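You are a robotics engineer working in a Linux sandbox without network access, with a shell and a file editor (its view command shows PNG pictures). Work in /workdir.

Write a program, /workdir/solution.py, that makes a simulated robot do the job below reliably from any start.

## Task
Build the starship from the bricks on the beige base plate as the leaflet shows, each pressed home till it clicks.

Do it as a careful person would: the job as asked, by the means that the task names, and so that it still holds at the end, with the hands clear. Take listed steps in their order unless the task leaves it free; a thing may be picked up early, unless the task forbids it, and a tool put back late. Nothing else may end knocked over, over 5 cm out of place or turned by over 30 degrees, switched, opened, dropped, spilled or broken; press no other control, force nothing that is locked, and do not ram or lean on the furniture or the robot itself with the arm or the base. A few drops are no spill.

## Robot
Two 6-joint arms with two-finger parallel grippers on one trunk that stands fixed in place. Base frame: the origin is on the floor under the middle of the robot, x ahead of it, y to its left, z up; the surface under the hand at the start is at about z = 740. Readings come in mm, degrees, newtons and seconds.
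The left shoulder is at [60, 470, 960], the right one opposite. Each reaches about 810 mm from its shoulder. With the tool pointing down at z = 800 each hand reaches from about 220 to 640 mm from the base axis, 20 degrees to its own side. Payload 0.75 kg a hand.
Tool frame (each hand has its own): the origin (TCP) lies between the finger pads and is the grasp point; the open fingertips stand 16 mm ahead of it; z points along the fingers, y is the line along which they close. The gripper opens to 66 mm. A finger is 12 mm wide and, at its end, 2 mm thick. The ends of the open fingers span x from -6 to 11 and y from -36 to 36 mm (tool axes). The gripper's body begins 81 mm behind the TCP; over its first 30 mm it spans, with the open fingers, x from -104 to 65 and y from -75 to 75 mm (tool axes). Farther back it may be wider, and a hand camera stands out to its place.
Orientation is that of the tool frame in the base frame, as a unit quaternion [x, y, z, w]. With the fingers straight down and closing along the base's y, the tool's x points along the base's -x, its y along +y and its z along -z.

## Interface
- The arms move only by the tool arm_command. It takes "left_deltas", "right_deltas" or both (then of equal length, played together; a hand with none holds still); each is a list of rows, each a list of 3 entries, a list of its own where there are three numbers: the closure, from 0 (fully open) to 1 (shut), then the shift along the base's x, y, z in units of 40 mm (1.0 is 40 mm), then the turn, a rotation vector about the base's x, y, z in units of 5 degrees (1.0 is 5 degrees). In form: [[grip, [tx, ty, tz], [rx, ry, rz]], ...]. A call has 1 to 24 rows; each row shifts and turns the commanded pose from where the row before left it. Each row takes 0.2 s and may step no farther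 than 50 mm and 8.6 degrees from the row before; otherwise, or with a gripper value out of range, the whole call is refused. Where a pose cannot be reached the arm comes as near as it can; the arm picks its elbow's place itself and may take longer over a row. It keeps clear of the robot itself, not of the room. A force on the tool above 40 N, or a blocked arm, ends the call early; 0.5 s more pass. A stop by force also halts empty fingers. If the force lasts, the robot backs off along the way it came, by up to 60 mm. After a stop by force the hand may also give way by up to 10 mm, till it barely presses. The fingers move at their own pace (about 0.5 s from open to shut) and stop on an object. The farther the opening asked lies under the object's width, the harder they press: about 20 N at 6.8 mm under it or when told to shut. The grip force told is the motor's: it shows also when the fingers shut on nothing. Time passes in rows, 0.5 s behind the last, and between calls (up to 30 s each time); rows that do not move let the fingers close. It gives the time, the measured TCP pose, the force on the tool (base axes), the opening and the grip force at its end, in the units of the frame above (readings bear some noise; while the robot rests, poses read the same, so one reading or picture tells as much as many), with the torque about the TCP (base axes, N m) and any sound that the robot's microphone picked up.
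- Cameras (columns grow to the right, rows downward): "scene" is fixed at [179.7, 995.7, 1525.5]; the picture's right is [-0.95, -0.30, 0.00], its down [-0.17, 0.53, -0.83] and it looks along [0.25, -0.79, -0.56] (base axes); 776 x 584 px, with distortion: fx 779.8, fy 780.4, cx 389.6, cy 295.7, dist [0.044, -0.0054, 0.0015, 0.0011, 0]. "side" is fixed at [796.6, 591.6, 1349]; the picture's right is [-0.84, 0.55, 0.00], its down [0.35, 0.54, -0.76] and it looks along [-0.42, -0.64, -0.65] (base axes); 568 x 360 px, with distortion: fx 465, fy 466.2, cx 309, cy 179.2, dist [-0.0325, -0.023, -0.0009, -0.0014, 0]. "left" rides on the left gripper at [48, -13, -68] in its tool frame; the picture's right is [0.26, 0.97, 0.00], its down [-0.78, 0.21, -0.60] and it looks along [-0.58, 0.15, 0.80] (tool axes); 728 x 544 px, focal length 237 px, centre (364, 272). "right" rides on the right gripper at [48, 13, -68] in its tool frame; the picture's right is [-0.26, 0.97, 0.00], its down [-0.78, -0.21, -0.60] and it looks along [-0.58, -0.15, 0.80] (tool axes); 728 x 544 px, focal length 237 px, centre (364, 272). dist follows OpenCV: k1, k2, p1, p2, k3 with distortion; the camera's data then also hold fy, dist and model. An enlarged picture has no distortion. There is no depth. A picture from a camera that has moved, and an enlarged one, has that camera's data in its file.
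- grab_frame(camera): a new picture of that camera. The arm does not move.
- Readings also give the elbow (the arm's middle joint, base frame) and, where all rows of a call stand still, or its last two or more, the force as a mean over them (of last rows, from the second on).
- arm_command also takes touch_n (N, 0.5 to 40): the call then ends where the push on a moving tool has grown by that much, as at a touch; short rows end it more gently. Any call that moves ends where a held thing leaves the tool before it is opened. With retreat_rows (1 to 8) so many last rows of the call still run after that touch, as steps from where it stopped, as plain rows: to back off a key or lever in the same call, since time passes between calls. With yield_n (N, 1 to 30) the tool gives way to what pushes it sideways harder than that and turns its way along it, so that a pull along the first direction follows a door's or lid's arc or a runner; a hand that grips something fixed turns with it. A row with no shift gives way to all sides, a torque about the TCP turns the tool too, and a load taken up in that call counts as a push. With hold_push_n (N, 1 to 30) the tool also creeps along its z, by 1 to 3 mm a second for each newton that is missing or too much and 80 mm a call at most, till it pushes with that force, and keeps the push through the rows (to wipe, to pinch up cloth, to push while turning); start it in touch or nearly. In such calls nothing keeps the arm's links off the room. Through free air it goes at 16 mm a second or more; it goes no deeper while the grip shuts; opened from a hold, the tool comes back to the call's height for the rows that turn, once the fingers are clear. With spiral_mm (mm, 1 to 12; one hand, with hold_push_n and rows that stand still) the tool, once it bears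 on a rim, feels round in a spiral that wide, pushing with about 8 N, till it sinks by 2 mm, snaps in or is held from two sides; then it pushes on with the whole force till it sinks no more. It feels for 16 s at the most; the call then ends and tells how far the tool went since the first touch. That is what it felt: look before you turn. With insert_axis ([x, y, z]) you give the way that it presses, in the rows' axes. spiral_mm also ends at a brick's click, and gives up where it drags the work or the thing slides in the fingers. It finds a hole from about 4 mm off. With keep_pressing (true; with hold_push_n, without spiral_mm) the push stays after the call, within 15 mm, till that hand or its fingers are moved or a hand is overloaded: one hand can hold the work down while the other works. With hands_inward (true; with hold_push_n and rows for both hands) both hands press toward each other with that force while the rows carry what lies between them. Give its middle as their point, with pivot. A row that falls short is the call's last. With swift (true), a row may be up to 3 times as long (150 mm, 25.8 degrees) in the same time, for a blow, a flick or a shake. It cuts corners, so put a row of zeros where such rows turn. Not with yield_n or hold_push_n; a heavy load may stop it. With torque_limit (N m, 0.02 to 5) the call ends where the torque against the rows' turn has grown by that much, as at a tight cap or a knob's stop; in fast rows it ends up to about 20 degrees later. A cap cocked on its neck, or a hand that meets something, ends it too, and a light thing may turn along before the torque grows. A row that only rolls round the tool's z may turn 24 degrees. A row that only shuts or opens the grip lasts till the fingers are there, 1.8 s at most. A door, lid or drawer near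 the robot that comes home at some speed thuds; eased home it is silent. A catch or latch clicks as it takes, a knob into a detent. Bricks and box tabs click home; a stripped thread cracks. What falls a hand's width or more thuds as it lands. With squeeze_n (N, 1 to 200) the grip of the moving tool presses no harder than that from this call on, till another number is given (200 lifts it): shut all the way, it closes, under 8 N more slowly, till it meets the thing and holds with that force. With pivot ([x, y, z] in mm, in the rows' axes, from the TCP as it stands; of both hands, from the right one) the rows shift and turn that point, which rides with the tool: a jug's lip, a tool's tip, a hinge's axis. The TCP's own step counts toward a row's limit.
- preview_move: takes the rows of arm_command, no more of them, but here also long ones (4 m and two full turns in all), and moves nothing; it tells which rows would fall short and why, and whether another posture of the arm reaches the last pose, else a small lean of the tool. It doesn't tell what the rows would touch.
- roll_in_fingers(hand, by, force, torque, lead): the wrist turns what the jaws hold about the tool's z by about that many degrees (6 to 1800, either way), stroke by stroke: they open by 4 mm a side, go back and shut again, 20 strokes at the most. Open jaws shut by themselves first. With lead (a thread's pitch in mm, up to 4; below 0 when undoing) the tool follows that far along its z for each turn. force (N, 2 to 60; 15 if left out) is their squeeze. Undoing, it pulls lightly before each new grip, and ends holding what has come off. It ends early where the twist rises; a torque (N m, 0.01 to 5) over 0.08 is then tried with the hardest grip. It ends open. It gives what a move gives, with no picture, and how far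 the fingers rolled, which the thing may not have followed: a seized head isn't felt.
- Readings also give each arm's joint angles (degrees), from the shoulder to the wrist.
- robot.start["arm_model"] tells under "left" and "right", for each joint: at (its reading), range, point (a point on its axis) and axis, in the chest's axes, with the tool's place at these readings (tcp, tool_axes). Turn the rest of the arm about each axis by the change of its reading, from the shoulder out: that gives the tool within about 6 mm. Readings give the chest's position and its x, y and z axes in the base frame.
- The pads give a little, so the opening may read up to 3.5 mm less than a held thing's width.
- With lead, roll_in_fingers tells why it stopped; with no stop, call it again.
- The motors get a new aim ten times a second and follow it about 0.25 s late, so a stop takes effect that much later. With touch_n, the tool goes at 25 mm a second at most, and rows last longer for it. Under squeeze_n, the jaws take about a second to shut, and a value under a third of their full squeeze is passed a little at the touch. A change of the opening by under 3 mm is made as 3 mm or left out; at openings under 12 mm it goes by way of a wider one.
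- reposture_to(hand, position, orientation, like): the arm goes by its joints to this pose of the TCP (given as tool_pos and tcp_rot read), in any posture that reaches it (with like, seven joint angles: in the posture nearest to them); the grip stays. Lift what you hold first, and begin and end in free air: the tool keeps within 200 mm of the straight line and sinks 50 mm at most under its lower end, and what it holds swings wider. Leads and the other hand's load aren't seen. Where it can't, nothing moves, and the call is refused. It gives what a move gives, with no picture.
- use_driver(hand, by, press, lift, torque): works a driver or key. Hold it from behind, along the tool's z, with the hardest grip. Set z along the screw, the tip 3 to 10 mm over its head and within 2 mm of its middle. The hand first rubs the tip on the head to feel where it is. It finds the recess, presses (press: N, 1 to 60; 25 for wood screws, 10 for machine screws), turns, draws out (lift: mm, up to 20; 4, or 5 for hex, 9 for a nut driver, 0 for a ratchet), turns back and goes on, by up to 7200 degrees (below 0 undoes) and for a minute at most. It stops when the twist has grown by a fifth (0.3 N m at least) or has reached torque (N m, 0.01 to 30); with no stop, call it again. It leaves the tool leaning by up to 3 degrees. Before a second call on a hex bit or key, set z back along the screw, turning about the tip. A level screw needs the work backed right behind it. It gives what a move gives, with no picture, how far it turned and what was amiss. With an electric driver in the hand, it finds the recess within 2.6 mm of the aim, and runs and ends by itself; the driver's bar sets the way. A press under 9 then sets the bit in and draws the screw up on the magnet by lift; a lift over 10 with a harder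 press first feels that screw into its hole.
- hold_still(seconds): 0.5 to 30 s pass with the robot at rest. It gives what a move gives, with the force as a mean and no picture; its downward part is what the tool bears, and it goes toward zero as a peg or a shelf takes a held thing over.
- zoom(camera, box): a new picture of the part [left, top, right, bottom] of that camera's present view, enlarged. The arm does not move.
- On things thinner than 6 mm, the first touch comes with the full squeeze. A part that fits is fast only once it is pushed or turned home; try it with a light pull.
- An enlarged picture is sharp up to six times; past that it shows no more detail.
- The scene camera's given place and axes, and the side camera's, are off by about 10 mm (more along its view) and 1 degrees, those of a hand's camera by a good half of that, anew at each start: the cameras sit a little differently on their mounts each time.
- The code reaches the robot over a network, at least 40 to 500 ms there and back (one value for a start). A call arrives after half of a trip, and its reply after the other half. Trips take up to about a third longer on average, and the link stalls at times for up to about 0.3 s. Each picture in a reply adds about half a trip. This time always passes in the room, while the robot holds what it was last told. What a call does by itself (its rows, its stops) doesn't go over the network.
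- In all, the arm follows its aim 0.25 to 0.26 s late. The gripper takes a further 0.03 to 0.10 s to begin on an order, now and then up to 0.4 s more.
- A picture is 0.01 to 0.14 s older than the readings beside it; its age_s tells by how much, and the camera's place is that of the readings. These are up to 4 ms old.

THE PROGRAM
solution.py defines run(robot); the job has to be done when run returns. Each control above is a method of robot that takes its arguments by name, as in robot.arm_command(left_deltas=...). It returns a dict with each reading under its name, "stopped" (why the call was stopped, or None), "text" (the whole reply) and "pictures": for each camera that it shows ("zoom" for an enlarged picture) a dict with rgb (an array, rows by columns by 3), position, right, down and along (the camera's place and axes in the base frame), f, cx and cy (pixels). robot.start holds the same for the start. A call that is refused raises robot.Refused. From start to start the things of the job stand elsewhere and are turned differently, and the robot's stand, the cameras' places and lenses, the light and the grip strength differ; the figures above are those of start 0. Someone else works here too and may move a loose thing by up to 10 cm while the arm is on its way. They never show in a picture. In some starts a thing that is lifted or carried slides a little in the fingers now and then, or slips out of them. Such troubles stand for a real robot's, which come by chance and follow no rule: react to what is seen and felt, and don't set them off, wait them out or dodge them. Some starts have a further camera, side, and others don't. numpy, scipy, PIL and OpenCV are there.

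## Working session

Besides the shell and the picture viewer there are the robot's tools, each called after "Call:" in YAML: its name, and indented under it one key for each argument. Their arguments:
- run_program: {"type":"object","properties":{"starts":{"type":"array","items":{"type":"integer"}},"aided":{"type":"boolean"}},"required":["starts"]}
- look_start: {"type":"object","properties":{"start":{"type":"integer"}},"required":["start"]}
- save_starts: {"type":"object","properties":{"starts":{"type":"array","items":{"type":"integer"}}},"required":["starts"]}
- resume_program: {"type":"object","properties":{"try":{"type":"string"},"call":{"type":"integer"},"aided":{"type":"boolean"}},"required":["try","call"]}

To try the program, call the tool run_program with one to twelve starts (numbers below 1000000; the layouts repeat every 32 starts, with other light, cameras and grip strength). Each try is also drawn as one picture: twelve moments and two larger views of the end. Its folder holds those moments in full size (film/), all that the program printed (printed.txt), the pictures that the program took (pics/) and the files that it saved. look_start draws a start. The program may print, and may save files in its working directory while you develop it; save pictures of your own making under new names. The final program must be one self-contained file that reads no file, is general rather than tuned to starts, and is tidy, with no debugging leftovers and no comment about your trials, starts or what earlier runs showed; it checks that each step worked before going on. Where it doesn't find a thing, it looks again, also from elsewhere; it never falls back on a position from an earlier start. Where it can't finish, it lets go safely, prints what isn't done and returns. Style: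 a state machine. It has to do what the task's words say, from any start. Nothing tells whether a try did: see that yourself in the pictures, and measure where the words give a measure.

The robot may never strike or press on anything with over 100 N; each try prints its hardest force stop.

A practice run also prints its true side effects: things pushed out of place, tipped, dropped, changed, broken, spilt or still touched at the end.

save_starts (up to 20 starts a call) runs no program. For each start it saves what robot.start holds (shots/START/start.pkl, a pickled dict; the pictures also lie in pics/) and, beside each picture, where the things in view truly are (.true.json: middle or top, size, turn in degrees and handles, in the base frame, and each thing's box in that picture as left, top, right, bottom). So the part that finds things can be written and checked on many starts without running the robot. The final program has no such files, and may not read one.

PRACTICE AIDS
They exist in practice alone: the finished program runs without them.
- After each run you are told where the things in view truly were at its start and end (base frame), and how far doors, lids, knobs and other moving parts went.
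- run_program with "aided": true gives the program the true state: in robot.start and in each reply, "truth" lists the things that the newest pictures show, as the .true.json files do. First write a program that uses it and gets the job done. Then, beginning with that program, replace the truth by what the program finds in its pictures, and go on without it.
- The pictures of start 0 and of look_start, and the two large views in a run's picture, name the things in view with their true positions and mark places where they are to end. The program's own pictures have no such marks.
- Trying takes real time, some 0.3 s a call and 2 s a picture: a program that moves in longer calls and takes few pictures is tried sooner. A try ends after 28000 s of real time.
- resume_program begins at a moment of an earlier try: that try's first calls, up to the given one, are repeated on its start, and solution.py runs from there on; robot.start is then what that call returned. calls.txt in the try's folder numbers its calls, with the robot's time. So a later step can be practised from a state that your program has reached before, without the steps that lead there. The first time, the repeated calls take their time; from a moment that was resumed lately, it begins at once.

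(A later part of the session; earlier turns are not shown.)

```bash
cd /workdir; cat src/d_arm.py
```

```text
# ---------------------------------------------------------------------------
# The arms
# ---------------------------------------------------------------------------

FULL_OPENING, EMPTY_OPENING = 66.0, 1.5
TIP = 16.0                  # the fingers end this far ahead of the TCP
TIP_X = (-2.17, 7.82)       # and span this part of the tool's x
TIP_CORNERS = np.array([[x, 0, TIP] for x in TIP_X])
TIPS = TIP_CORNERS.mean(0)
MAX_STRETCH = 590.0         # from shoulder to wrist
STIFFNESS = np.array([1.6, 4.6, 4.0, 0.6, 1.5, 0.5])        # of each joint, N m a degree
JITTER = np.array([0.09, 0.17, 0.22, 0.13, 0.22, 0.2])      # degrees by which a joint that moves misses
DRIFT = np.array([0.03, 0.02, 0.1, 0.07, 0.15, 0.1])        # and by which one that should stand moves


def finger_corners(opening, side, length=38.0):
    """The wedge at the end of one finger, in the tool frame: four corners at the tip, then four farther back."""
    return np.array([(x, side * (opening / 2 + y), TIP - back)
                     for back in (0.0, length)
                     for x in (TIP_X[0] - 0.358 * back, TIP_X[1] + 0.195 * back)
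                     for y in (0.099 * back, 1.61 + 0.45 * back)])


def finger_outline(opening, side):
    """A finger with those of its edges that the hand camera sees."""
    corners = finger_corners(opening, side)
    finger = Solid(corners)
    finger.rows = []
    for a, b, part in ((0, 2, 1.0), (2, 3, 1.0), (0, 4, 1.0), (3, 7, 1.0), (2, 6, 0.6)):
        finger.add_line(corners[a], corners[a] + part * (corners[b] - corners[a]), X, X)
    finger.gather()
    return finger


def hand_points():
    """Points on the underside of the shut hand, in the tool frame, and which way each moves as it opens."""
    rows = []
    for side, back in itertools.product((-1, 1), (0, 2, 4, 6.5, 9, 12, 16, 21, 27, 34, 42, 52, 65, 80)):
        corners = finger_corners(0.0, side, back)[4:]
        rows += [(*point, side) for point in np.linspace(corners[:2], corners[2:], 5).reshape(-1, 3)]
    body = itertools.product(np.linspace(-104, 65, 7), np.linspace(-75, 75, 7), [-81])
    camera = itertools.product([66], np.linspace(-38, 38, 7), [-55])
    spur = itertools.product([-135], np.linspace(-30, 30, 5), [-100, -140])
    rows += [(*point, 0) for point in (*body, *camera, *spur)]
    return np.array(rows)[:, :3], np.array(rows)[:, 3]


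HAND, HAND_OPENS = hand_points()
HAND_MARGINS = np.where(HAND[:, 2] > -30, 0.9, 8.0)           # the room that each point needs below it
BULGES = np.array([(x, side * y, z) for side in (-1, 1)       # the robot keeps these points of the hand
                   for x, y, z in ((16, 5, 13), (2, 43, -45), (24, 41, -78), (-135, 30, -100))])
TRUNK_EDGE = np.array([208.0, 832.0])                         # ahead of or above this edge (x, z) of its body


def excess(value, free, limit, spare=0.0):
    """A cost that is 0 up to 'free', grows to 1 at the limit, soars over a spare share beyond it, and then is endless."""
    share = np.maximum((value - free) / (limit - free), 0)
    return np.where(share > 1 + spare, np.inf, share ** 2 + 20 * np.maximum(share - 1, 0))


class Dropped(Exception):
    """The fingers have lost what they held."""


class Chain:
    """The kinematics of one arm."""
    MOVING = [0, 1, 3, 4, 5, 6]

    def __init__(self, start, side):
        model, chest = start["arm_model"][side], pose(np.transpose(start["chest axes"]), start["chest position"])
        self.rest, self.range = (np.array(model[key])[self.MOVING] for key in ("at", "range"))
        self.points = apply(chest, model["point"])[self.MOVING]
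        self.axes = unit(np.array(model["axis"])[self.MOVING] @ chest[:3, :3].T)
        self.home = chest @ pose(Rotation.from_matrix(np.transpose(model["tool_axes"])).as_matrix(), model["tcp"])
        self.shoulder = self.points[1]
        self.wrist = apply(inverse(self.home), self.points[4])
        self.upper, self.fore = np.linalg.norm(self.points[[2, 4]] - self.points[[1, 2]], axis=1)
        self.home_bends = self.bends(self.home)[0]
        self.senses = np.sign([self.bends(self.tool(self.rest + step))[0] - self.home_bends for step in np.eye(6)]).diagonal()

    def forward(self, joints):
        """The tool's pose, and its step (mm, degrees) for a degree of each joint."""
        moved, axes, points = np.eye(4), [], []
        for axis, point, angle in zip(self.axes, self.points, joints - self.rest):
            axes.append(moved[:3, :3] @ axis)
            points.append(apply(moved, point))
            rotation = turn(axis * angle)
            moved = moved @ pose(rotation, point - rotation @ point)
        tool = moved @ self.home
        return tool, np.c_[np.radians(np.cross(axes, tool[:3, 3] - points)), axes].T

    def tool(self, joints):
        return self.forward(joints)[0]

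    def solve(self, target, seed=None):
        """Joint angles for a pose of the tool."""
        joints = self.joints_of(self.bends(target)[0]) if seed is None else np.array(seed, float)
        for _ in range(30):
            tool, rates = self.forward(joints)
            error = difference(target, tool)
            if np.abs(error).max() < 1e-3:
                break
            step = np.linalg.solve(rates.T @ rates + 1e-4 * np.eye(6), rates.T @ error)
            joints += step * min(1.0, 15 / np.abs(step).max())
        return joints

    def joints_of(self, bends):
        return self.rest + self.senses * (bends - self.home_bends)

    def bends(self, tools):
        """For poses of the tool: the six angles of the arm's posture, and the distance from shoulder to wrist."""
        reach = tools[..., :3, :3] @ self.wrist + tools[..., :3, 3] - self.shoulder
        stretch, out, left = np.linalg.norm(reach, axis=-1), unit(reach), unit(np.cross(Z, reach))
        at_shoulder, at_wrist = (np.arccos(((a * a + stretch ** 2 - b * b) / (2 * a * stretch)).clip(-1, 0.99))
                                 for a, b in ((self.upper, self.fore), (self.fore, self.upper)))
        forearm = np.cos(at_wrist)[..., None] * out - np.sin(at_wrist)[..., None] * np.cross(out, left)
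        hinge = unit(np.cross(forearm, tools[..., :3, 2]))
        angles = (np.arctan2(out[..., 1], out[..., 0]), np.arcsin(out[..., 2]) + at_shoulder, at_shoulder + at_wrist,
                  np.arctan2(dot(hinge, np.cross(forearm, left)), dot(hinge, left)),
                  np.arccos(dot(forearm, tools[..., :3, 2]).clip(-1, 1)),
                  np.arctan2(dot(hinge, tools[..., :3, 0]), dot(hinge, tools[..., :3, 1])))
        return np.degrees(np.stack(angles, -1)), stretch

    def strain(self, tools):
        """For poses of the tool: how awkward each is for the arm; endless where it is out of reach."""
        angles, stretch = self.bends(tools)
        twist, bend, roll = np.abs(np.moveaxis(angles[..., 3:], -1, 0))
        beyond = (np.abs(self.joints_of(angles) - self.range.mean(1)) - np.ptp(self.range, axis=1) / 2).max(-1)
        gap = (tools[..., [0, 2], :3] @ BULGES.T + (tools[..., [0, 2], 3] - TRUNK_EDGE)[..., None]).max(-2).min(-1)
        return (2.5 * excess(stretch, 550, MAX_STRETCH, 0.2) + 4 * excess(-stretch, -330, -190)
                + 4 * excess(beyond, -20, -6, 0.3) + 4 * excess(twist, 25, 105) + 4 * excess(-bend, -35, -15, 0.3)
                + 3 * excess(roll, 30, 150) + 5 * excess(-gap, -40, -16))

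    def bearing(self, point):
        return heading_of(point[:2] - self.shoulder[:2])


class Slack:
    """How far each joint trails its aim: a sag, and a band of friction to either side of it."""
    PRIOR = np.array([[0, -1.1, -0.6, 0, 0, 0], [0.1, 0.85, 0.35, 0.15, 0.2, 0.15]]).T

    def __init__(self):
        self.state = self.PRIOR.copy()
        self.spread = np.array([np.diag([s * s, 0.1 * s * s]) for s in self.state[:, 1]])

    def lead(self, directions):
        return self.state[:, 0] + self.state[:, 1] * directions

    def learn(self, directions, trail, travel):
        """Takes in how far the joints trail after they were asked to go in these directions."""
        self.spread[:, 0, 0] += self.PRIOR[:, 1] ** 2 * min(0.002 + 0.003 * travel, 0.2)
        for k in np.flatnonzero(directions):
            row = np.array([1.0, directions[k]])
            gain = self.spread[k] @ row / (row @ self.spread[k] @ row + JITTER[k] ** 2)
            self.state[k] += gain * np.clip(trail[k] - row @ self.state[k], -0.7, 0.7)
            self.spread[k] -= np.outer(gain, row @ self.spread[k])
        self.state[:, 1] = self.state[:, 1].clip(0.3 * self.PRIOR[:, 1], 2 * self.PRIOR[:, 1])


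def camera_pose(data):
    axes = np.transpose([data["right"], data["down"], data["along"]])
    return pose(Rotation.from_matrix(axes).as_matrix(), data["position"])


class Arm:
    """One arm with its hand and camera. Poses are true ones: the readings, corrected by the calibration."""

    def __init__(self, robot, side, sounds):
        self.robot, self.side, self.sounds = robot, side, sounds
        self.sign = 1 if side == "left" else -1
        self.chain, self.slack = Chain(robot.start, side), Slack()
        self.offsets, self.grip, self.loaded = np.zeros(6), 0.0, False
        self.note(robot.start)
        self.aim, self.aim_guessed = self.joints.copy(), False
        lens = robot.start["pictures"][side]
        self.told_mount = inverse(self.chain.tool(self.joints)) @ camera_pose(lens)
        self.mount = self.told_mount.copy()
        self.lens = Picture(lens["rgb"], lens["f"], (lens["cx"], lens["cy"]), None)

    def note(self, reply):
        """Takes over the readings of a reply."""
        self.reply = reply
        joints = np.array(self.reading("joint angles"))[Chain.MOVING]
        tool, rates = self.chain.forward(joints)
        told = pose(Rotation.from_quat(self.reading("tcp_rot")).as_matrix(), self.reading("tool_pos"))
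        self.joints = joints + np.linalg.solve(rates.T @ rates + np.eye(6), rates.T @ difference(told, tool))
        self.opening = self.reading("grip_width")
        self.sounds.update({sound: str(reply.get("heard")).count(sound) for sound in ("click", "pop")})

    def reading(self, name):
        return self.reply[f"{self.side}_{name}"]

    @property
    def tool(self):
        return self.chain.tool(self.joints + self.offsets)

    def joints_for(self, target, seed=None):
        return self.chain.solve(target, None if seed is None else seed + self.offsets) - self.offsets

    def set_opening(self, opening):
        self.grip = float(np.clip(1 - opening / FULL_OPENING, 0, 1))

    def send(self, steps, **options):
        """Plays steps (mm, degrees) as rows. Tells whether all of them ran."""
        rows = [[self.grip, (step[:3] / 40).tolist(), (step[3:] / 5).tolist()] for step in np.array(steps, float)]
        for first in range(0, len(rows), 24):
            self.note(self.robot.arm_command(**{f"{self.side}_deltas": rows[first:first + 24]}, **options))
            cut_short = self.reply["stopped"] or "out of reach" in self.reply["text"]
            if cut_short:
                self.aim, self.aim_guessed = self.joints + self.slack.lead(0), True
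            if self.loaded and self.opening < EMPTY_OPENING:
                self.loaded = False
                raise Dropped
            if cut_short:
                return False
        return True

    def play(self, aims, pause=0, **options):
        """Leads the joints' aims through these angles, one row each."""
        tools = [self.chain.tool(aim) for aim in (self.aim, *aims)]
        steps = []
        for a, b in zip(tools, tools[1:]):
            step = difference(b, a)
            count = int(max(np.linalg.norm(step[:3]) / 48, np.linalg.norm(step[3:]) / 8.4)) + 1
            steps += [step / count] * count
        self.aim = aims[-1]
        self.aim_guessed |= self.chain.bends(np.array(tools[1:]))[1].max() > MAX_STRETCH - 3
        return self.send(steps + [np.zeros(6)] * pause, **options)

    def follow(self, path, learn=True, pause=2, **options):
        """Takes the joints along a path, with each aim leading by its joint's slack."""
        start = self.joints
        directions = np.sign(np.diff([start, *path], axis=0).round(2))
        done = self.play(path + self.slack.lead(directions), pause, **options)
        if done and learn and not self.aim_guessed:
            trail = self.aim - self.joints
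            self.aim_guessed = np.abs(trail - self.slack.lead(directions[-1])).max() > 1.9
            self.slack.learn(directions[-1], trail, np.abs(self.joints - start)[1:5].sum())
        return done

    def glide(self, target, **options):
        return self.glide_through([target], **options)

    def glide_through(self, targets, stride=20.0, **options):
        """Goes straight from one target to the next."""
        path = [self.joints]
        for start, target in zip([self.tool, *targets], targets):
            step = difference(target, start)
            count = int(max(np.linalg.norm(step[:3]) / stride, np.linalg.norm(step[3:]) / 6)) + 1
            for k in range(1, count + 1):
                path.append(self.joints_for(nudged(start, step * k / count), path[-1]))
        return self.follow(np.array(path[1:]), **options)

    def travel(self, target, ceiling, load=(), clearance=20.0):
        """Goes to the target up and over what lies between; ceiling gives the height of that at some places."""
        if self.aim_guessed:
            self.glide(shifted(self.tool, Z * max(ceiling(self.tool[None, :3, 3])[0] + 50 - self.tool[2, 3], 5)), learn=False)
            self.swing(shifted(self.tool, Z * 5))
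        start, last = self.tool, self.joints_for(target)
        step = difference(target, start)
        count = int(max(np.linalg.norm(step[:3]) / (28 if self.loaded else 40), np.abs(last - self.joints).max() / 7)) + 2
        points, path = np.vstack([HAND, *load]), []
        heights = np.linspace(*(apply(end, TIPS)[2] for end in (start, target)), count + 1)
        for joints, height in zip(np.linspace(self.joints, last, count + 1), heights):
            tool = self.chain.tool(joints + self.offsets)
            at = apply(tool, points)
            lift = max(height - apply(tool, TIPS)[2], (ceiling(at) + clearance - at[:, 2]).max())
            path.append(self.joints_for(shifted(tool, Z * lift), joints))
        return self.follow(np.array([path[0], *path, path[-1], last]))

    def rates_at(self, point):
        """The step of a point of the tool (given in the tool frame) for a degree of each joint."""
        tool, rates = self.chain.forward(self.joints + self.offsets)
        rates[:3] += np.radians(np.cross(rates[3:].T, tool[:3, :3] @ point)).T
        return rates

    def miss(self, target, point):
        """The step that is left for that point to the target."""
        return difference(target @ pose(None, point), self.tool @ pose(None, point))

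    def trim(self, target, point, tolerances, **options):
        """One small correction, by those joints whose move gains more than their jitter costs."""
        rates, error = self.rates_at(point) / np.c_[tolerances], self.miss(target, point) / tolerances
        best = np.inf, None
        for chosen in itertools.product((False, True), repeat=6):
            used = rates * chosen
            change = np.linalg.solve(used.T @ used + 0.05 * np.eye(6), used.T @ error)
            cost = np.square(error - used @ change).sum() + np.square(rates * np.where(chosen, JITTER, DRIFT)).sum()
            if any(chosen) and cost < best[0]:
                best = cost, change
        return self.follow(np.array([self.joints + best[1]]), pause=1, **options)

    def settle(self, target, point, tolerances, rounds=8, **options):
        """Corrects the pose till the point is within the tolerances (mm and degrees, base axes)."""
        for _ in range(rounds):
            if np.linalg.norm(self.miss(target, point) / tolerances) < 1:
                return True
            if not self.trim(target, point, tolerances, **options):
                break
        return np.linalg.norm(self.miss(target, point) / tolerances) < 1

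    def loading(self, force, point):
        """By how much the aims have to lead for a point of the tool to bear down with that force (N)."""
        return -force * np.degrees(self.rates_at(point)[2]) / 1000 / STIFFNESS

    def push(self, force, point, rows=1, pause=2):
        """Bears down with the point on what it touches."""
        aim = self.joints + self.slack.lead(0) + self.loading(force, point)
        return self.play(np.linspace(self.aim, aim, rows + 1)[1:], pause)

    def slide(self, point, shift):
        """Moves a point that rests on something a few mm sideways. The shoulder's turn and the wrist do that in
        short steps, while friction holds the weight of the arm; after each step the point is set down again."""
        change, down = np.zeros(6), np.sign(self.loading(1, point)) * (0, 1, 0, 0, 0, 0)
        change[[0, 4]] = np.linalg.solve(self.rates_at(point)[:2, [0, 4]], shift[:2])
        count, aims = int(np.linalg.norm(shift) / 1.8) + 1, []
        for share in np.arange(1, count + 1) / count:
            aim = self.joints + share * change + self.slack.lead(np.sign(change))
            aims += [aim - 0.25 * down] * 3 + [aim + down * self.slack.state[:, 1] + self.loading(1.5, point)] * 2
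        return self.play(np.array(aims), 1)

    def turn_about(self, point, turns):
        """Turns about the point through these rotation vectors, bearing down as before."""
        start, aims = self.chain.tool(self.aim) @ pose(None, point), [self.aim]
        for vector in turns:
            aims.append(self.chain.solve(nudged(start, np.r_[0, 0, 0, vector]) @ pose(None, -point), aims[-1]))
        return self.play(np.array(aims[1:]))

    def wiggle(self, point, swing, rest=0):
        """Turns to and fro about the point by a rotation vector, and ends turned by another."""
        return self.turn_about(point, np.outer((0.6, 1, 0, -1, -0.6, 0.2, 0, 0), swing) + rest)

    def swing(self, target):
        """Goes to the target by the joints, through free air."""
        joints = self.joints_for(target)
        aim = joints + self.slack.lead(np.sign(joints - self.joints))
        self.slack.learn(np.zeros(6), None, np.abs(joints - self.joints)[1:5].sum())
        tool = self.chain.tool(aim)
        try:
            self.note(self.robot.reposture_to(
                hand=self.side, position=tool[:3, 3].tolist(),
                orientation=Rotation.from_matrix(tool[:3, :3]).as_quat().tolist(), like=np.insert(aim, 2, 0.0).tolist()))
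            self.aim, self.aim_guessed = aim, False
        except self.robot.Refused:
            self.glide(target)

    def move_fingers(self, opening, **options):
        self.set_opening(opening)
        return self.send([np.zeros(6)] * 2, **options)

    def look(self, points):
        """An enlarged picture of the part of the hand camera's view that holds the points."""
        self.lens.camera = self.tool @ self.mount
        size = self.lens.size
        pixels = self.lens.project(points).clip(0, size)
        part = np.clip((np.ptp(pixels, axis=0) / size).max(), 1 / 6, 1)
        corner = np.clip((pixels.min(0) + pixels.max(0) - part * size) / 2, 0, size * (1 - part))
        return self.zoom([*corner, *(corner + part * size)])

    def zoom(self, box):
        reply = self.robot.zoom(camera=self.side, box=[int(b) for b in box])
        data = reply["pictures"]["zoom"]
        self.note({**self.reply, "heard": None, **reply})
        picture = Picture(brightened(data["rgb"]), data["f"], (data["cx"] - 0.5, data["cy"] - 0.5), self.tool @ self.mount)
        return picture.without([apply(self.tool, finger_corners(self.opening, side, 65.0)) for side in (-1, 1)], 0.5)

    def fingers(self, margin=0.5):
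        """The fingers, as things that block the view."""
        return [(Solid(finger_corners(self.opening, side, 45.0), spacing=99), self.tool, margin) for side in (-1, 1)]

    def calibrate_camera(self):
        """Finds the camera's true place on the hand from a picture of the fingers. Tells whether it did."""
        self.move_fingers(48.0)
        picture = self.look(apply(self.tool, box_corners((-15, -42, -8), (25, 42, 30))))
        picture = Picture(picture.rgb, picture.focal, picture.centre, self.told_mount)
        parts = [(finger_outline(self.opening, side), np.eye(4)) for side in (-1, 1)]
        points, tangents, weights, _, _ = visible_edges(picture, parts, np.eye(4))
        near_tip = points[:, 2] > 0
        maps, guesses = EdgeMaps(picture, 5, 150), []
        middle, sight = np.array([3.0, 0, 10]), unit([3.0, 0, 10] - picture.eye)
        for depth in np.arange(-21, 22, 3.0):
            score, shift = maps.best_shift(points[near_tip] + depth * sight, tangents[near_tip], weights[near_tip])
            sideways = picture.camera[:3, :2] @ shift / picture.scale_at(middle + depth * sight)
            guesses.append((score, pose(None, depth * sight + sideways)))
        guesses.sort(key=lambda guess: -guess[0])
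        fit = max((fit_pose(picture, parts, guess, [8] * 3 + [0.6] * 3, [2.5, 2, 1.5, 1, 0.7, 0.5, 0.4],
                            prior=np.eye(4)) for _, guess in guesses[:4]), key=lambda fit: fit.score)
        if fit.share > 0.7:
            self.mount = inverse(fit.pose) @ self.told_mount
        return fit.share > 0.7
```

```bash
cd /workdir; cat dev/trace.py; cat dev/guard.py; cat dev/timing.py; cat dev/last.py; cat /tmp/w/odd.py; cat /tmp/w/drift.py
```

```text
# ---- development only: logging ----
import pickle, time, traceback
np.set_printoptions(precision=1, suppress=True, linewidth=220)
LOG = open('log.txt', 'w'); PICS = []; T0 = time.time(); CALLS = [0]; TAG = ['']; B = [None]; STATS = Counter()
STOP_AFTER = 99; SNAPS = {}; RESUME = None
def log(*a):
    print('[%d]' % CALLS[0], *a, file=LOG); LOG.flush()
def wrap_(cls, name):
    def deco(f):
        inner = getattr(cls, name)
        def g(self, *a, **k): return f(inner, self, *a, **k)
        g.__name__ = name; setattr(cls, name, g)
    return deco
def bname(b): return '%s %s' % (b.colour, b.shape.name)
def tilt_of(T): return np.degrees(np.arctan2(-T[2, 0], -T[2, 2]))
def scene_state():
    b = B[0]; s = b.scene
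    return dict(plate=s.plate, built=[LEAFLET.index(p) for p in s.built], bricks=[(k.colour, k.shape.name, k.pose) for k in s.bricks], held=b.held, cell=b.cell, loaded=b.arm.loaded,
                brick=b.plan and (b.plan.brick.colour, b.plan.brick.shape.name, b.plan.brick.pose))
@wrap_(Arm, 'zoom')
def _(inner, self, box):
    p = inner(self, box)
    PICS.append(dict(n=CALLS[0], side=self.side, focal=p.focal, centre=p.centre, camera=p.camera, tool=self.tool, opening=self.opening,
                     joints=self.joints.copy(), offsets=self.offsets.copy(), mount=self.mount.copy(), tag=TAG[0], before=scene_state()))
    return p
@wrap_(Arm, 'note')
def _(inner, self, reply):
    if reply is not self.robot.start: CALLS[0] += 1
    inner(self, reply)
    if reply.get('heard'): log('     HEARD', reply['heard'])
    if reply.get('stopped'): log('     STOPPED', reply['stopped'][:110]); STATS['stop'] += 1
    extra = {k: v for k, v in reply.items() if not k.startswith(('left', 'right', 'chest', 'text', 'time', 'truth', 'pictures', 'arm_model', 'heard', 'stop')) and v}
    if extra: log('     reply', str(extra)[:300])
    for line in reply.get('text', '').split('\n'):
        key = ''.join(c for c in line[:40] if c.isalpha())
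        if key not in SEEN or 'short' in line or 'reach' in line: SEEN.add(key); log('     text', line[:200])
SEEN = set()
@wrap_(Arm, 'travel')
def _(inner, self, target, *a):
    r = inner(self, target, *a); m = self.miss(target, TIPS)
    if np.linalg.norm(m[:3]) > 6 or np.linalg.norm(m[3:]) > 3: log('     travel miss', m, 'joints', self.joints.round())
    return r
@wrap_(Arm, 'settle')
def _(inner, self, target, point, *a, **k):
    n = CALLS[0]; r = inner(self, target, point, *a, **k); log('   settle', r, CALLS[0] - n, self.miss(target, point)); return r
@wrap_(Arm, 'push')
def _(inner, self, force, *a, **k):
    r = inner(self, force, *a, **k); log('   push', force, 'F', self.reading('force')); return r
@wrap_(Arm, 'slide')
def _(inner, self, point, shift):
    j, P = self.joints, apply(self.tool, point); r = inner(self, point, shift); b = B[0]; C = (b.scene.plate @ b.cell)[:3, :3] * np.r_[b.corner, 1]
    log('      slide meant', (shift @ C)[:2], 'got', (apply(self.tool, point) - P) @ C, 'joints', np.int32(100 * (self.joints - j))); return r
MOVES = []
@wrap_(Arm, 'follow')
def _(inner, self, path, **kw):
    start, st = self.joints.copy(), self.slack.state.copy(); r = inner(self, path, **kw)
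    MOVES.append(dict(n=CALLS[0], side=self.side, start=start, path=np.array(path), aim=self.aim.copy(), end=self.joints.copy(), kw=kw, ok=r, slack=st, tag=TAG[0], F=self.reading('force'), loaded=self.loaded)); return r
@wrap_(Planner, 'low_corners')
def _(inner, self, arm, held, part, cell):
    r = inner(self, arm, held, part, cell); T = self.scene.plate @ cell @ inverse(held)
    log('   corners', [tuple(map(int, c)) for c in r], 'tilt %d heading %d bearing %d' % (tilt_of(T), heading_of(-T[:3, 0]), arm.chain.bearing(T[:3, 3])), 'J', arm.joints_for(T).round(), 'away', (self.scene.away_from_neighbour(part) @ cell[:3, :2]).round()); return r
@wrap_(Arm, 'calibrate_camera')
def _(inner, self):
    r = inner(self); log('   camera', r, difference(self.mount, self.told_mount)); return r
@wrap_(Scene, 'identify')
def _(inner, self, picture, spot, reach, known=None, leaning=()):
    t = time.process_time(); r = inner(self, picture, spot, reach, known, leaning); m = next(m for m in PICS[::-1] if m['camera'] is picture.camera and m['centre'][0] == picture.centre[0] and m['focal'] == picture.focal)
    m.update(spot=spot, reach=reach, found=r and (r.colour, r.shape.name, r.pose))
    log('   id', m['n'], spot.round(), 'none' if r is None else '%s %.2f %s down %s' % (bname(r), r.share, r.pose[:3, 3] - spot, -r.pose[2, :3]), '%.1fs' % (time.process_time() - t))
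    return r
@wrap_(Builder, 'track')
def _(inner, self, picture, guess):
    old = self.scene.plate; r = inner(self, picture, guess); f = rate_pose(picture, self.scene.parts(), self.scene.plate)
    C, K = (np.eye(4), (1, 1)) if self.corner is None else (self.cell, self.corner)
    d = difference(self.scene.plate @ C, old @ C); d[:3] = d[:3] @ ((old @ C)[:3, :3] * np.r_[K, 1])
    PICS[-1].update(plate=self.scene.plate); TRACK[0] = 'pl %.2f %.2f %s' % (f.share, f.outline, d[[0, 1, 2, 5]]) + (' LOST' * (not r))
    return r
TRACK = ['']
@wrap_(Builder, 'measure_hold')
def _(inner, self, guesses=(), blockers=()):
    old = self.held; r = inner(self, guesses, blockers); PICS[-1].update(fit=self.arm.tool @ self.held); d = difference(self.held, old)
    if guesses or not r or np.abs(d).max() > 0: log('   hold', r, '%.2f' % self.plan.brick.share, d, 'y %.2f' % self.held[1, 3], 'w', self.arm.opening, self.arm.reading('grip_force'))
    return r
@wrap_(Seat, '__init__')
def _(inner, s, place, where, eye):
    inner(s, place, where, eye); b = B[0]; PICS[-1].update(fit=where); o = s.offset(pivot_of(b.plan.brick.shape, b.corner)) * np.r_[b.corner, 1]
    log('   %-8s out [%.2f %.2f] h %.2f' % (TAG[0], *o), 'rot', turn_of(s.pose[:3, :3]), 'mid h %.2f mis %.2f' % (s.height, s.misfit(1.0)) if s.tilt < 6 else '', 'b %.2f' % b.plan.brick.share, TRACK[0], 'Fz', b.arm.reading('force')[2])
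@wrap_(Builder, 'pry')
def _(inner, self):
    log('   PRY'); inner(self); log('   pried F', self.arm.reading('force'), 'w', self.arm.opening)
@wrap_(Builder, 'lifts_plate')
def _(inner, self):
    z = self.arm.tool[2, 3]; r = inner(self); log('   TUG', r, TRACK[0], 'z %.1f' % (self.arm.tool[2, 3] - z)); STATS['tug'] += r; return r
@wrap_(Arm, 'swing')
def _(inner, self, target):
    if self.aim_guessed: log('     resync')
    return inner(self, target)
@wrap_(Arm, 'wiggle')
def _(inner, self, *a):
    r = inner(self, *a); log('   wiggle F', self.reading('force')); return r
@wrap_(Arm, 'move_fingers')
def _(inner, self, opening, **k):
    r = inner(self, opening, **k)
    if TAG[0] == 'grasp' and 'squeeze_n' in k: log('   close', k['squeeze_n'], self.opening, self.reading('grip_force'), 't=%.1f' % self.reply['time'], 'width %.1f' % np.ptp(B[0].plan.brick.shape.extremes @ B[0].plan.held[:3, 1]), 'axis', B[0].plan.held[:3, 1])
    elif k.get('squeeze_n', 200) < 200: log('   DRAG', self.opening, self.reading('grip_force'), difference(B[0].home, B[0].scene.plate))
    return r
@wrap_(Planner, 'tampings')
def _(inner, self, arm, part, cell, others):
    r = inner(self, arm, part, cell, others); k = B[0].tries['tamp']
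    if k < len(r): log('   tamping %d/%d' % (k + 1, len(r)), 'at', apply(inverse(cell) @ r[k][0], r[k][1]), 'tilt %d' % tilt_of(r[k][0]), 'turn', arm.miss(self.scene.plate @ r[k][0], r[k][1])[3:])
    return r
@wrap_(Builder, 'find_plate')
def _(inner, self):
    old = self.scene.plate; r = inner(self); log('   find_plate', r is not None, difference(self.scene.plate, old)); return r
@wrap_(Planner, 'setting_down')
def _(inner, self, arm, *a):
    r = inner(self, arm, *a); log('   setting_down %.1f' % r[0], r[1][:3, 3].round(), 'tilt %d heading %d' % (tilt_of(r[1]), heading_of(-r[1][:3, 0]))); return r
def traced(name):
    @wrap_(Builder, name)
    def _(inner, self):
        B[0] = self; TAG[0] = name; STATS[name] += 1; p = self.plan; info = ''; SNAPS.setdefault(CALLS[0], (name, freeze(self)))
        if name in ('inspect', 'grasp'):
            T = p.brick.pose @ p.askew
            info = '%s for %s at %s: %s cost %.1f%s tilt %d heading %d twist %d opening %d' % (bname(p.brick), p.part and p.part.step, p.brick.pose[:3, 3].round(), p.arm.side, p.cost, '!' * int(p.cramped), tilt_of(T), heading_of(-T[:3, 0]), np.linalg.norm(difference(p.held, p.askew)[3:]), p.opening)
            if name == 'grasp': info += ' corr %s' % self.correction
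        if name == 'approach': info = 'cost %.1f' % self.planner.placing(self.arm, inverse(self.held)[None], p.part)[0][0]
        if name == 'choose':
            info = 'built %d, loose %d' % (len(self.scene.built), len(self.scene.bricks))
            if self.home is not None: info += ' drift %s' % difference(self.scene.plate, self.home)[[0, 1, 5]]
            if len(self.scene.built) >= STOP_AFTER: return self.finish
        if name == 'survey': info = '%s %s' % (self.arms[0].offsets, self.arms[1].offsets)
        if name == 'accept': info = str(dict(self.sounds))
        if name not in ('hook', 'level', 'press', 'verify', 'weigh', 'decide'): log(name.upper(), 't=%d' % self.arm.reply['time'], info)
        try: r = inner(self)
        except Dropped: raise
        except Exception: log(traceback.format_exc()); print('EXC', name, traceback.format_exc()[-200:]); raise
        if name == 'lay_out':
            log('   home', difference(self.home, self.scene.plate), 'cost %.1f' % self.planner.plate_cost(self.home), 'missing', [bname(p) for p in LEAFLET if sum(same_kind(p, b) for b in self.scene.bricks) < sum(same_kind(p, q) for q in LEAFLET)])
            s = self.scene; pickle.dump((s.board, s.rim, s.clutter, s.ground, s.board_corners), open('scene.pkl', 'wb'))
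        return r
for name_ in 'calibrate_cameras calibrate_arms survey identify lay_out lost search choose inspect grasp missed weigh decide set_down dropped approach regrip land hook level press lift_off release verify tamp accept recover finish'.split(): traced(name_)
import builtins
def print(*a, **k):
    if str(a[0]).startswith('Not done'): STATS['not done'] += 1
    else: builtins.print(*a, **k)
def run(robot):
    if RESUME:
        name, data, big = pickle.loads(zlib.decompress(base64.b64decode(RESUME))); b = thaw(data, big, robot); CALLS[0] = RESUME_CALL
        first = getattr(b, FIRST or name); log('resumed; joints off by', np.array(b.arm.reading('joint angles'))[Chain.MOVING] - b.arm.joints, list(robot.start))
        def once(): del b.calibrate_cameras; return first()
        b.calibrate_cameras = once
    else: b = Builder(robot)
    B[0] = b
    try: b.run()
    except Exception: log(traceback.format_exc()); print('CRASH', traceback.format_exc()[-300:])
    finally:
        pickle.dump((SNAPS, zlib.compress(pickle.dumps({n: getattr(b.scene, n) for n in BIG}))), open('snaps.pkl', 'wb')); pickle.dump(PICS, open('pics.pkl', 'wb')); pickle.dump(MOVES, open('moves.pkl', 'wb'))
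        line = 'built %d t=%d real=%d ' % (len(b.scene.built), b.arm.reply['time'], time.time() - T0) + ' '.join('%s=%d' % (k, STATS[k]) for k in 'grasp missed set_down dropped lost search regrip land hook level press lift_off tug tamp stop'.split())
        log(line); print(line)

# ---- development only: abort guards ----
TIME_LIMIT = 4200.0
PROGRESS = [0, 0]
@wrap_(Builder, 'find_plate')
def _(inner, self):
    r = inner(self)
    if r is None: raise RuntimeError('plate lost')
    return r
@wrap_(Builder, 'again')
def _(inner, self, name, limit):
    t, n = self.arm.reply['time'], len(self.scene.built)
    if n > PROGRESS[0]: PROGRESS[:] = n, t
    if t - PROGRESS[1] > (800 if n else 1100): raise RuntimeError('no progress')
    return inner(self, name, limit)

# ---- development only: real time by kind of call ----
REAL = Counter()
class Timed:
    def __init__(self, robot): self.__dict__['r'] = robot
    def __getattr__(self, name):
        f = getattr(self.r, name)
        if name not in ('zoom', 'arm_command', 'reposture_to', 'hold_still'): return f
        def g(**k):
            t = time.time(); r = f(**k); REAL[name] += time.time() - t; REAL[name + '#'] += 1; return r
        return g
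_run = run
def run(robot):
    log('started', time.strftime('%H:%M:%S')); _run(Timed(robot)); log({k: round(v) for k, v in REAL.items()}, 'cpu', round(time.process_time()), time.strftime('%H:%M:%S'))
"""last.py RUN : the last picture of each start"""
from env import *
import glob
ims=[];L=[]
for d in sorted(glob.glob('/workdir/runs/%s_start*'%sys.argv[1])):
    if len(sys.argv)>2 and d.split('start')[1] not in sys.argv[2:]: continue
    f=max(glob.glob(d+'/pics/*zoom.png'),key=lambda f:int(os.path.basename(f).split('_')[0]))
    im=cv2.imread(f); im=np.uint8(np.clip(255*(im/255.)**0.7,0,255)); ims.append(im); L.append(d.split('_')[-1])
mont(ims,'/tmp/v.png',3 if len(ims)<10 else 4,0.66 if len(ims)<10 else 0.55,L)
import re,sys
for d in sys.argv[1:]:
    L=open('runs/'+d+'/log.txt').read().split('\n')
    for i,l in enumerate(L):
        if 'ACCEPT' in l and "{'click': 1, 'pop': 0}" not in l:
            j=max(k for k in range(i) if ' LAND ' in L[k])
            print('==',d, l)
            n=0
            for x in L[j:i+1]:
                if not re.search('settle|text|resync|hold True|TAMP|push 0',x):
                    n+=1
                    if n<34 or 'HEARD' in x or 'tamping' in x: print(x[:150])
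import glob,re,numpy as np
for d in sorted(glob.glob('runs/039_start*')+glob.glob('runs/041_start*')+glob.glob('runs/035_start*')):
    t=open(d+'/log.txt').read()
    m=re.search(r'home \[(.*?)\]',t)
    if not m: continue
    h=np.array(m.group(1).split(),float)[[0,1,5]]
    D=np.array([x.split() for x in re.findall(r'CHOOSE.*drift \[(.*?)\]',t)],float)
    tot=D+h
    r=np.hypot(tot[:,0],tot[:,1])
    print(d[5:],'home',h,'end %.0f mm %.0f deg'%(r[-1],tot[-1,2]),'max %.0f mm %.0f deg'%(r.max(),np.abs(tot[:,2]).max()),'max step %.0f'%np.hypot(*np.diff(D[:,:2],axis=0).T).max(),'drags',t.count('DRAG'))
```

```bash
cd /workdir; ls runs/041_start196 runs/036_start* | head -60; tail -5 runs/041_start196/calls.txt; grep -il "out of place\|side effect\|pushed" -r runs --include=*.txt | head; python3 /tmp/w/drift.py
```

```text
runs/036_start103:
calls.txt
film
film.png
log.txt
moves.pkl
pics
pics.pkl
printed.txt
scene.pkl
snaps.pkl
solution.py

runs/036_start104:
calls.txt
film
film.png
log.txt
moves.pkl
pics
pics.pkl
printed.txt
scene.pkl
snaps.pkl
solution.py

runs/036_start106:
calls.txt
film
film.png
log.txt
moves.pkl
pics
pics.pkl
printed.txt
scene.pkl
snaps.pkl
solution.py

runs/036_start112:
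calls.txt
film
film.png
log.txt
moves.pkl
pics
pics.pkl
printed.txt
scene.pkl
snaps.pkl
solution.py

runs/036_start113:
calls.txt
film
film.png
log.txt
moves.pkl
pics
pics.pkl
1183 1856.9 s arm_command
1184 1859.2 s arm_command
1185 1859.4 s zoom
1186 1864.9 s arm_command
1187 1865.8 s reposture_to
035_start64 home [0. 0. 0.] end 3 mm 0 deg max 26 mm 6 deg max step 23 drags 1
035_start66 home [-17.  17.   0.] end 38 mm 0 deg max 40 mm 3 deg max step 20 drags 3
035_start68 home [-17. -17.   0.] end 17 mm -0 deg max 37 mm 18 deg max step 44 drags 4
035_start75 home [0. 0. 0.] end 15 mm 1 deg max 56 mm 7 deg max step 57 drags 1
035_start76 home [0. 0. 0.] end 4 mm -1 deg max 23 mm 4 deg max step 24 drags 2
035_start77 home [0. 0. 0.] end 21 mm 6 deg max 21 mm 6 deg max step 20 drags 1
035_start79 home [-17. -17.   0.] end 27 mm 4 deg max 29 mm 4 deg max step 24 drags 1
035_start82 home [-17. -17. -15.] end 26 mm -14 deg max 60 mm 17 deg max step 37 drags 4
035_start84 home [-17. -17.   8.] end 35 mm 8 deg max 42 mm 8 deg max step 23 drags 3
035_start85 home [0. 0. 0.] end 7 mm -3 deg max 22 mm 5 deg max step 21 drags 2
035_start90 home [0. 0. 0.] end 2 mm -0 deg max 23 mm 4 deg max step 23 drags 2
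035_start92 home [-17. -17.   0.] end 34 mm 3 deg max 45 mm 4 deg max step 27 drags 2
039_start130 home [-17.  17.   0.] end 19 mm 5 deg max 56 mm 6 deg max step 33 drags 3
039_start133 home [-17. -17.   0.] end 18 mm 1 deg max 58 mm 3 deg max step 33 drags 2
039_start134 home [0. 0. 0.] end 11 mm -1 deg max 22 mm 2 deg max step 26 drags 1
039_start135 home [0. 0. 0.] end 18 mm -4 deg max 18 mm 5 deg max step 9 drags 1
039_start141 home [0. 0. 0.] end 10 mm 4 deg max 12 mm 4 deg max step 12 drags 1
039_start142 home [0. 0. 0.] end 20 mm -2 deg max 20 mm 2 deg max step 9 drags 1
039_start147 home [-17. -17.   0.] end 23 mm 1 deg max 30 mm 1 deg max step 26 drags 2
039_start152 home [-17. -17.   0.] end 20 mm -2 deg max 28 mm 2 deg max step 24 drags 1
039_start158 home [-17.  17.   0.] end 18 mm -2 deg max 30 mm 2 deg max step 23 drags 3
039_start159 home [0. 0. 0.] end 2 mm -2 deg max 20 mm 5 deg max step 18 drags 2
039_start176 home [-17. -17.   0.] end 22 mm -0 deg max 26 mm 5 deg max step 24 drags 2
039_start177 home [0. 0. 0.] end 5 mm 5 deg max 8 mm 5 deg max step 7 drags 0
041_start192 home [0. 0. 0.] end 8 mm 8 deg max 13 mm 8 deg max step 5 drags 0
041_start193 home [0. 0. 0.] end 15 mm 2 deg max 24 mm 2 deg max step 26 drags 1
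041_start195 home [0. 0. 0.] end 9 mm -1 deg max 19 mm 8 deg max step 25 drags 1
041_start196 home [-17. -17.   0.] end 20 mm 0 deg max 40 mm 1 deg max step 23 drags 3
041_start200 home [0. 0. 0.] end 11 mm -1 deg max 21 mm 1 deg max step 20 drags 2
041_start201 home [0. 0. 0.] end 8 mm -8 deg max 8 mm 8 deg max step 7 drags 0
041_start202 home [-17. -17.   0.] end 26 mm -0 deg max 26 mm 5 deg max step 26 drags 3
041_start203 home [0. 0. 0.] end 15 mm 1 deg max 17 mm 1 deg max step 10 drags 1
041_start204 home [0. 0. 0.] end 14 mm -1 deg max 22 mm 4 deg max step 22 drags 2
041_start207 home [-17. -17.   0.] end 9 mm 1 deg max 31 mm 3 deg max step 23 drags 3
041_start210 home [-17. -17. -15.] end 29 mm -12 deg max 34 mm 14 deg max step 24 drags 2
041_start212 home [-17. -17.   8.] end 33 mm 5 deg max 35 mm 8 deg max step 25 drags 2
```

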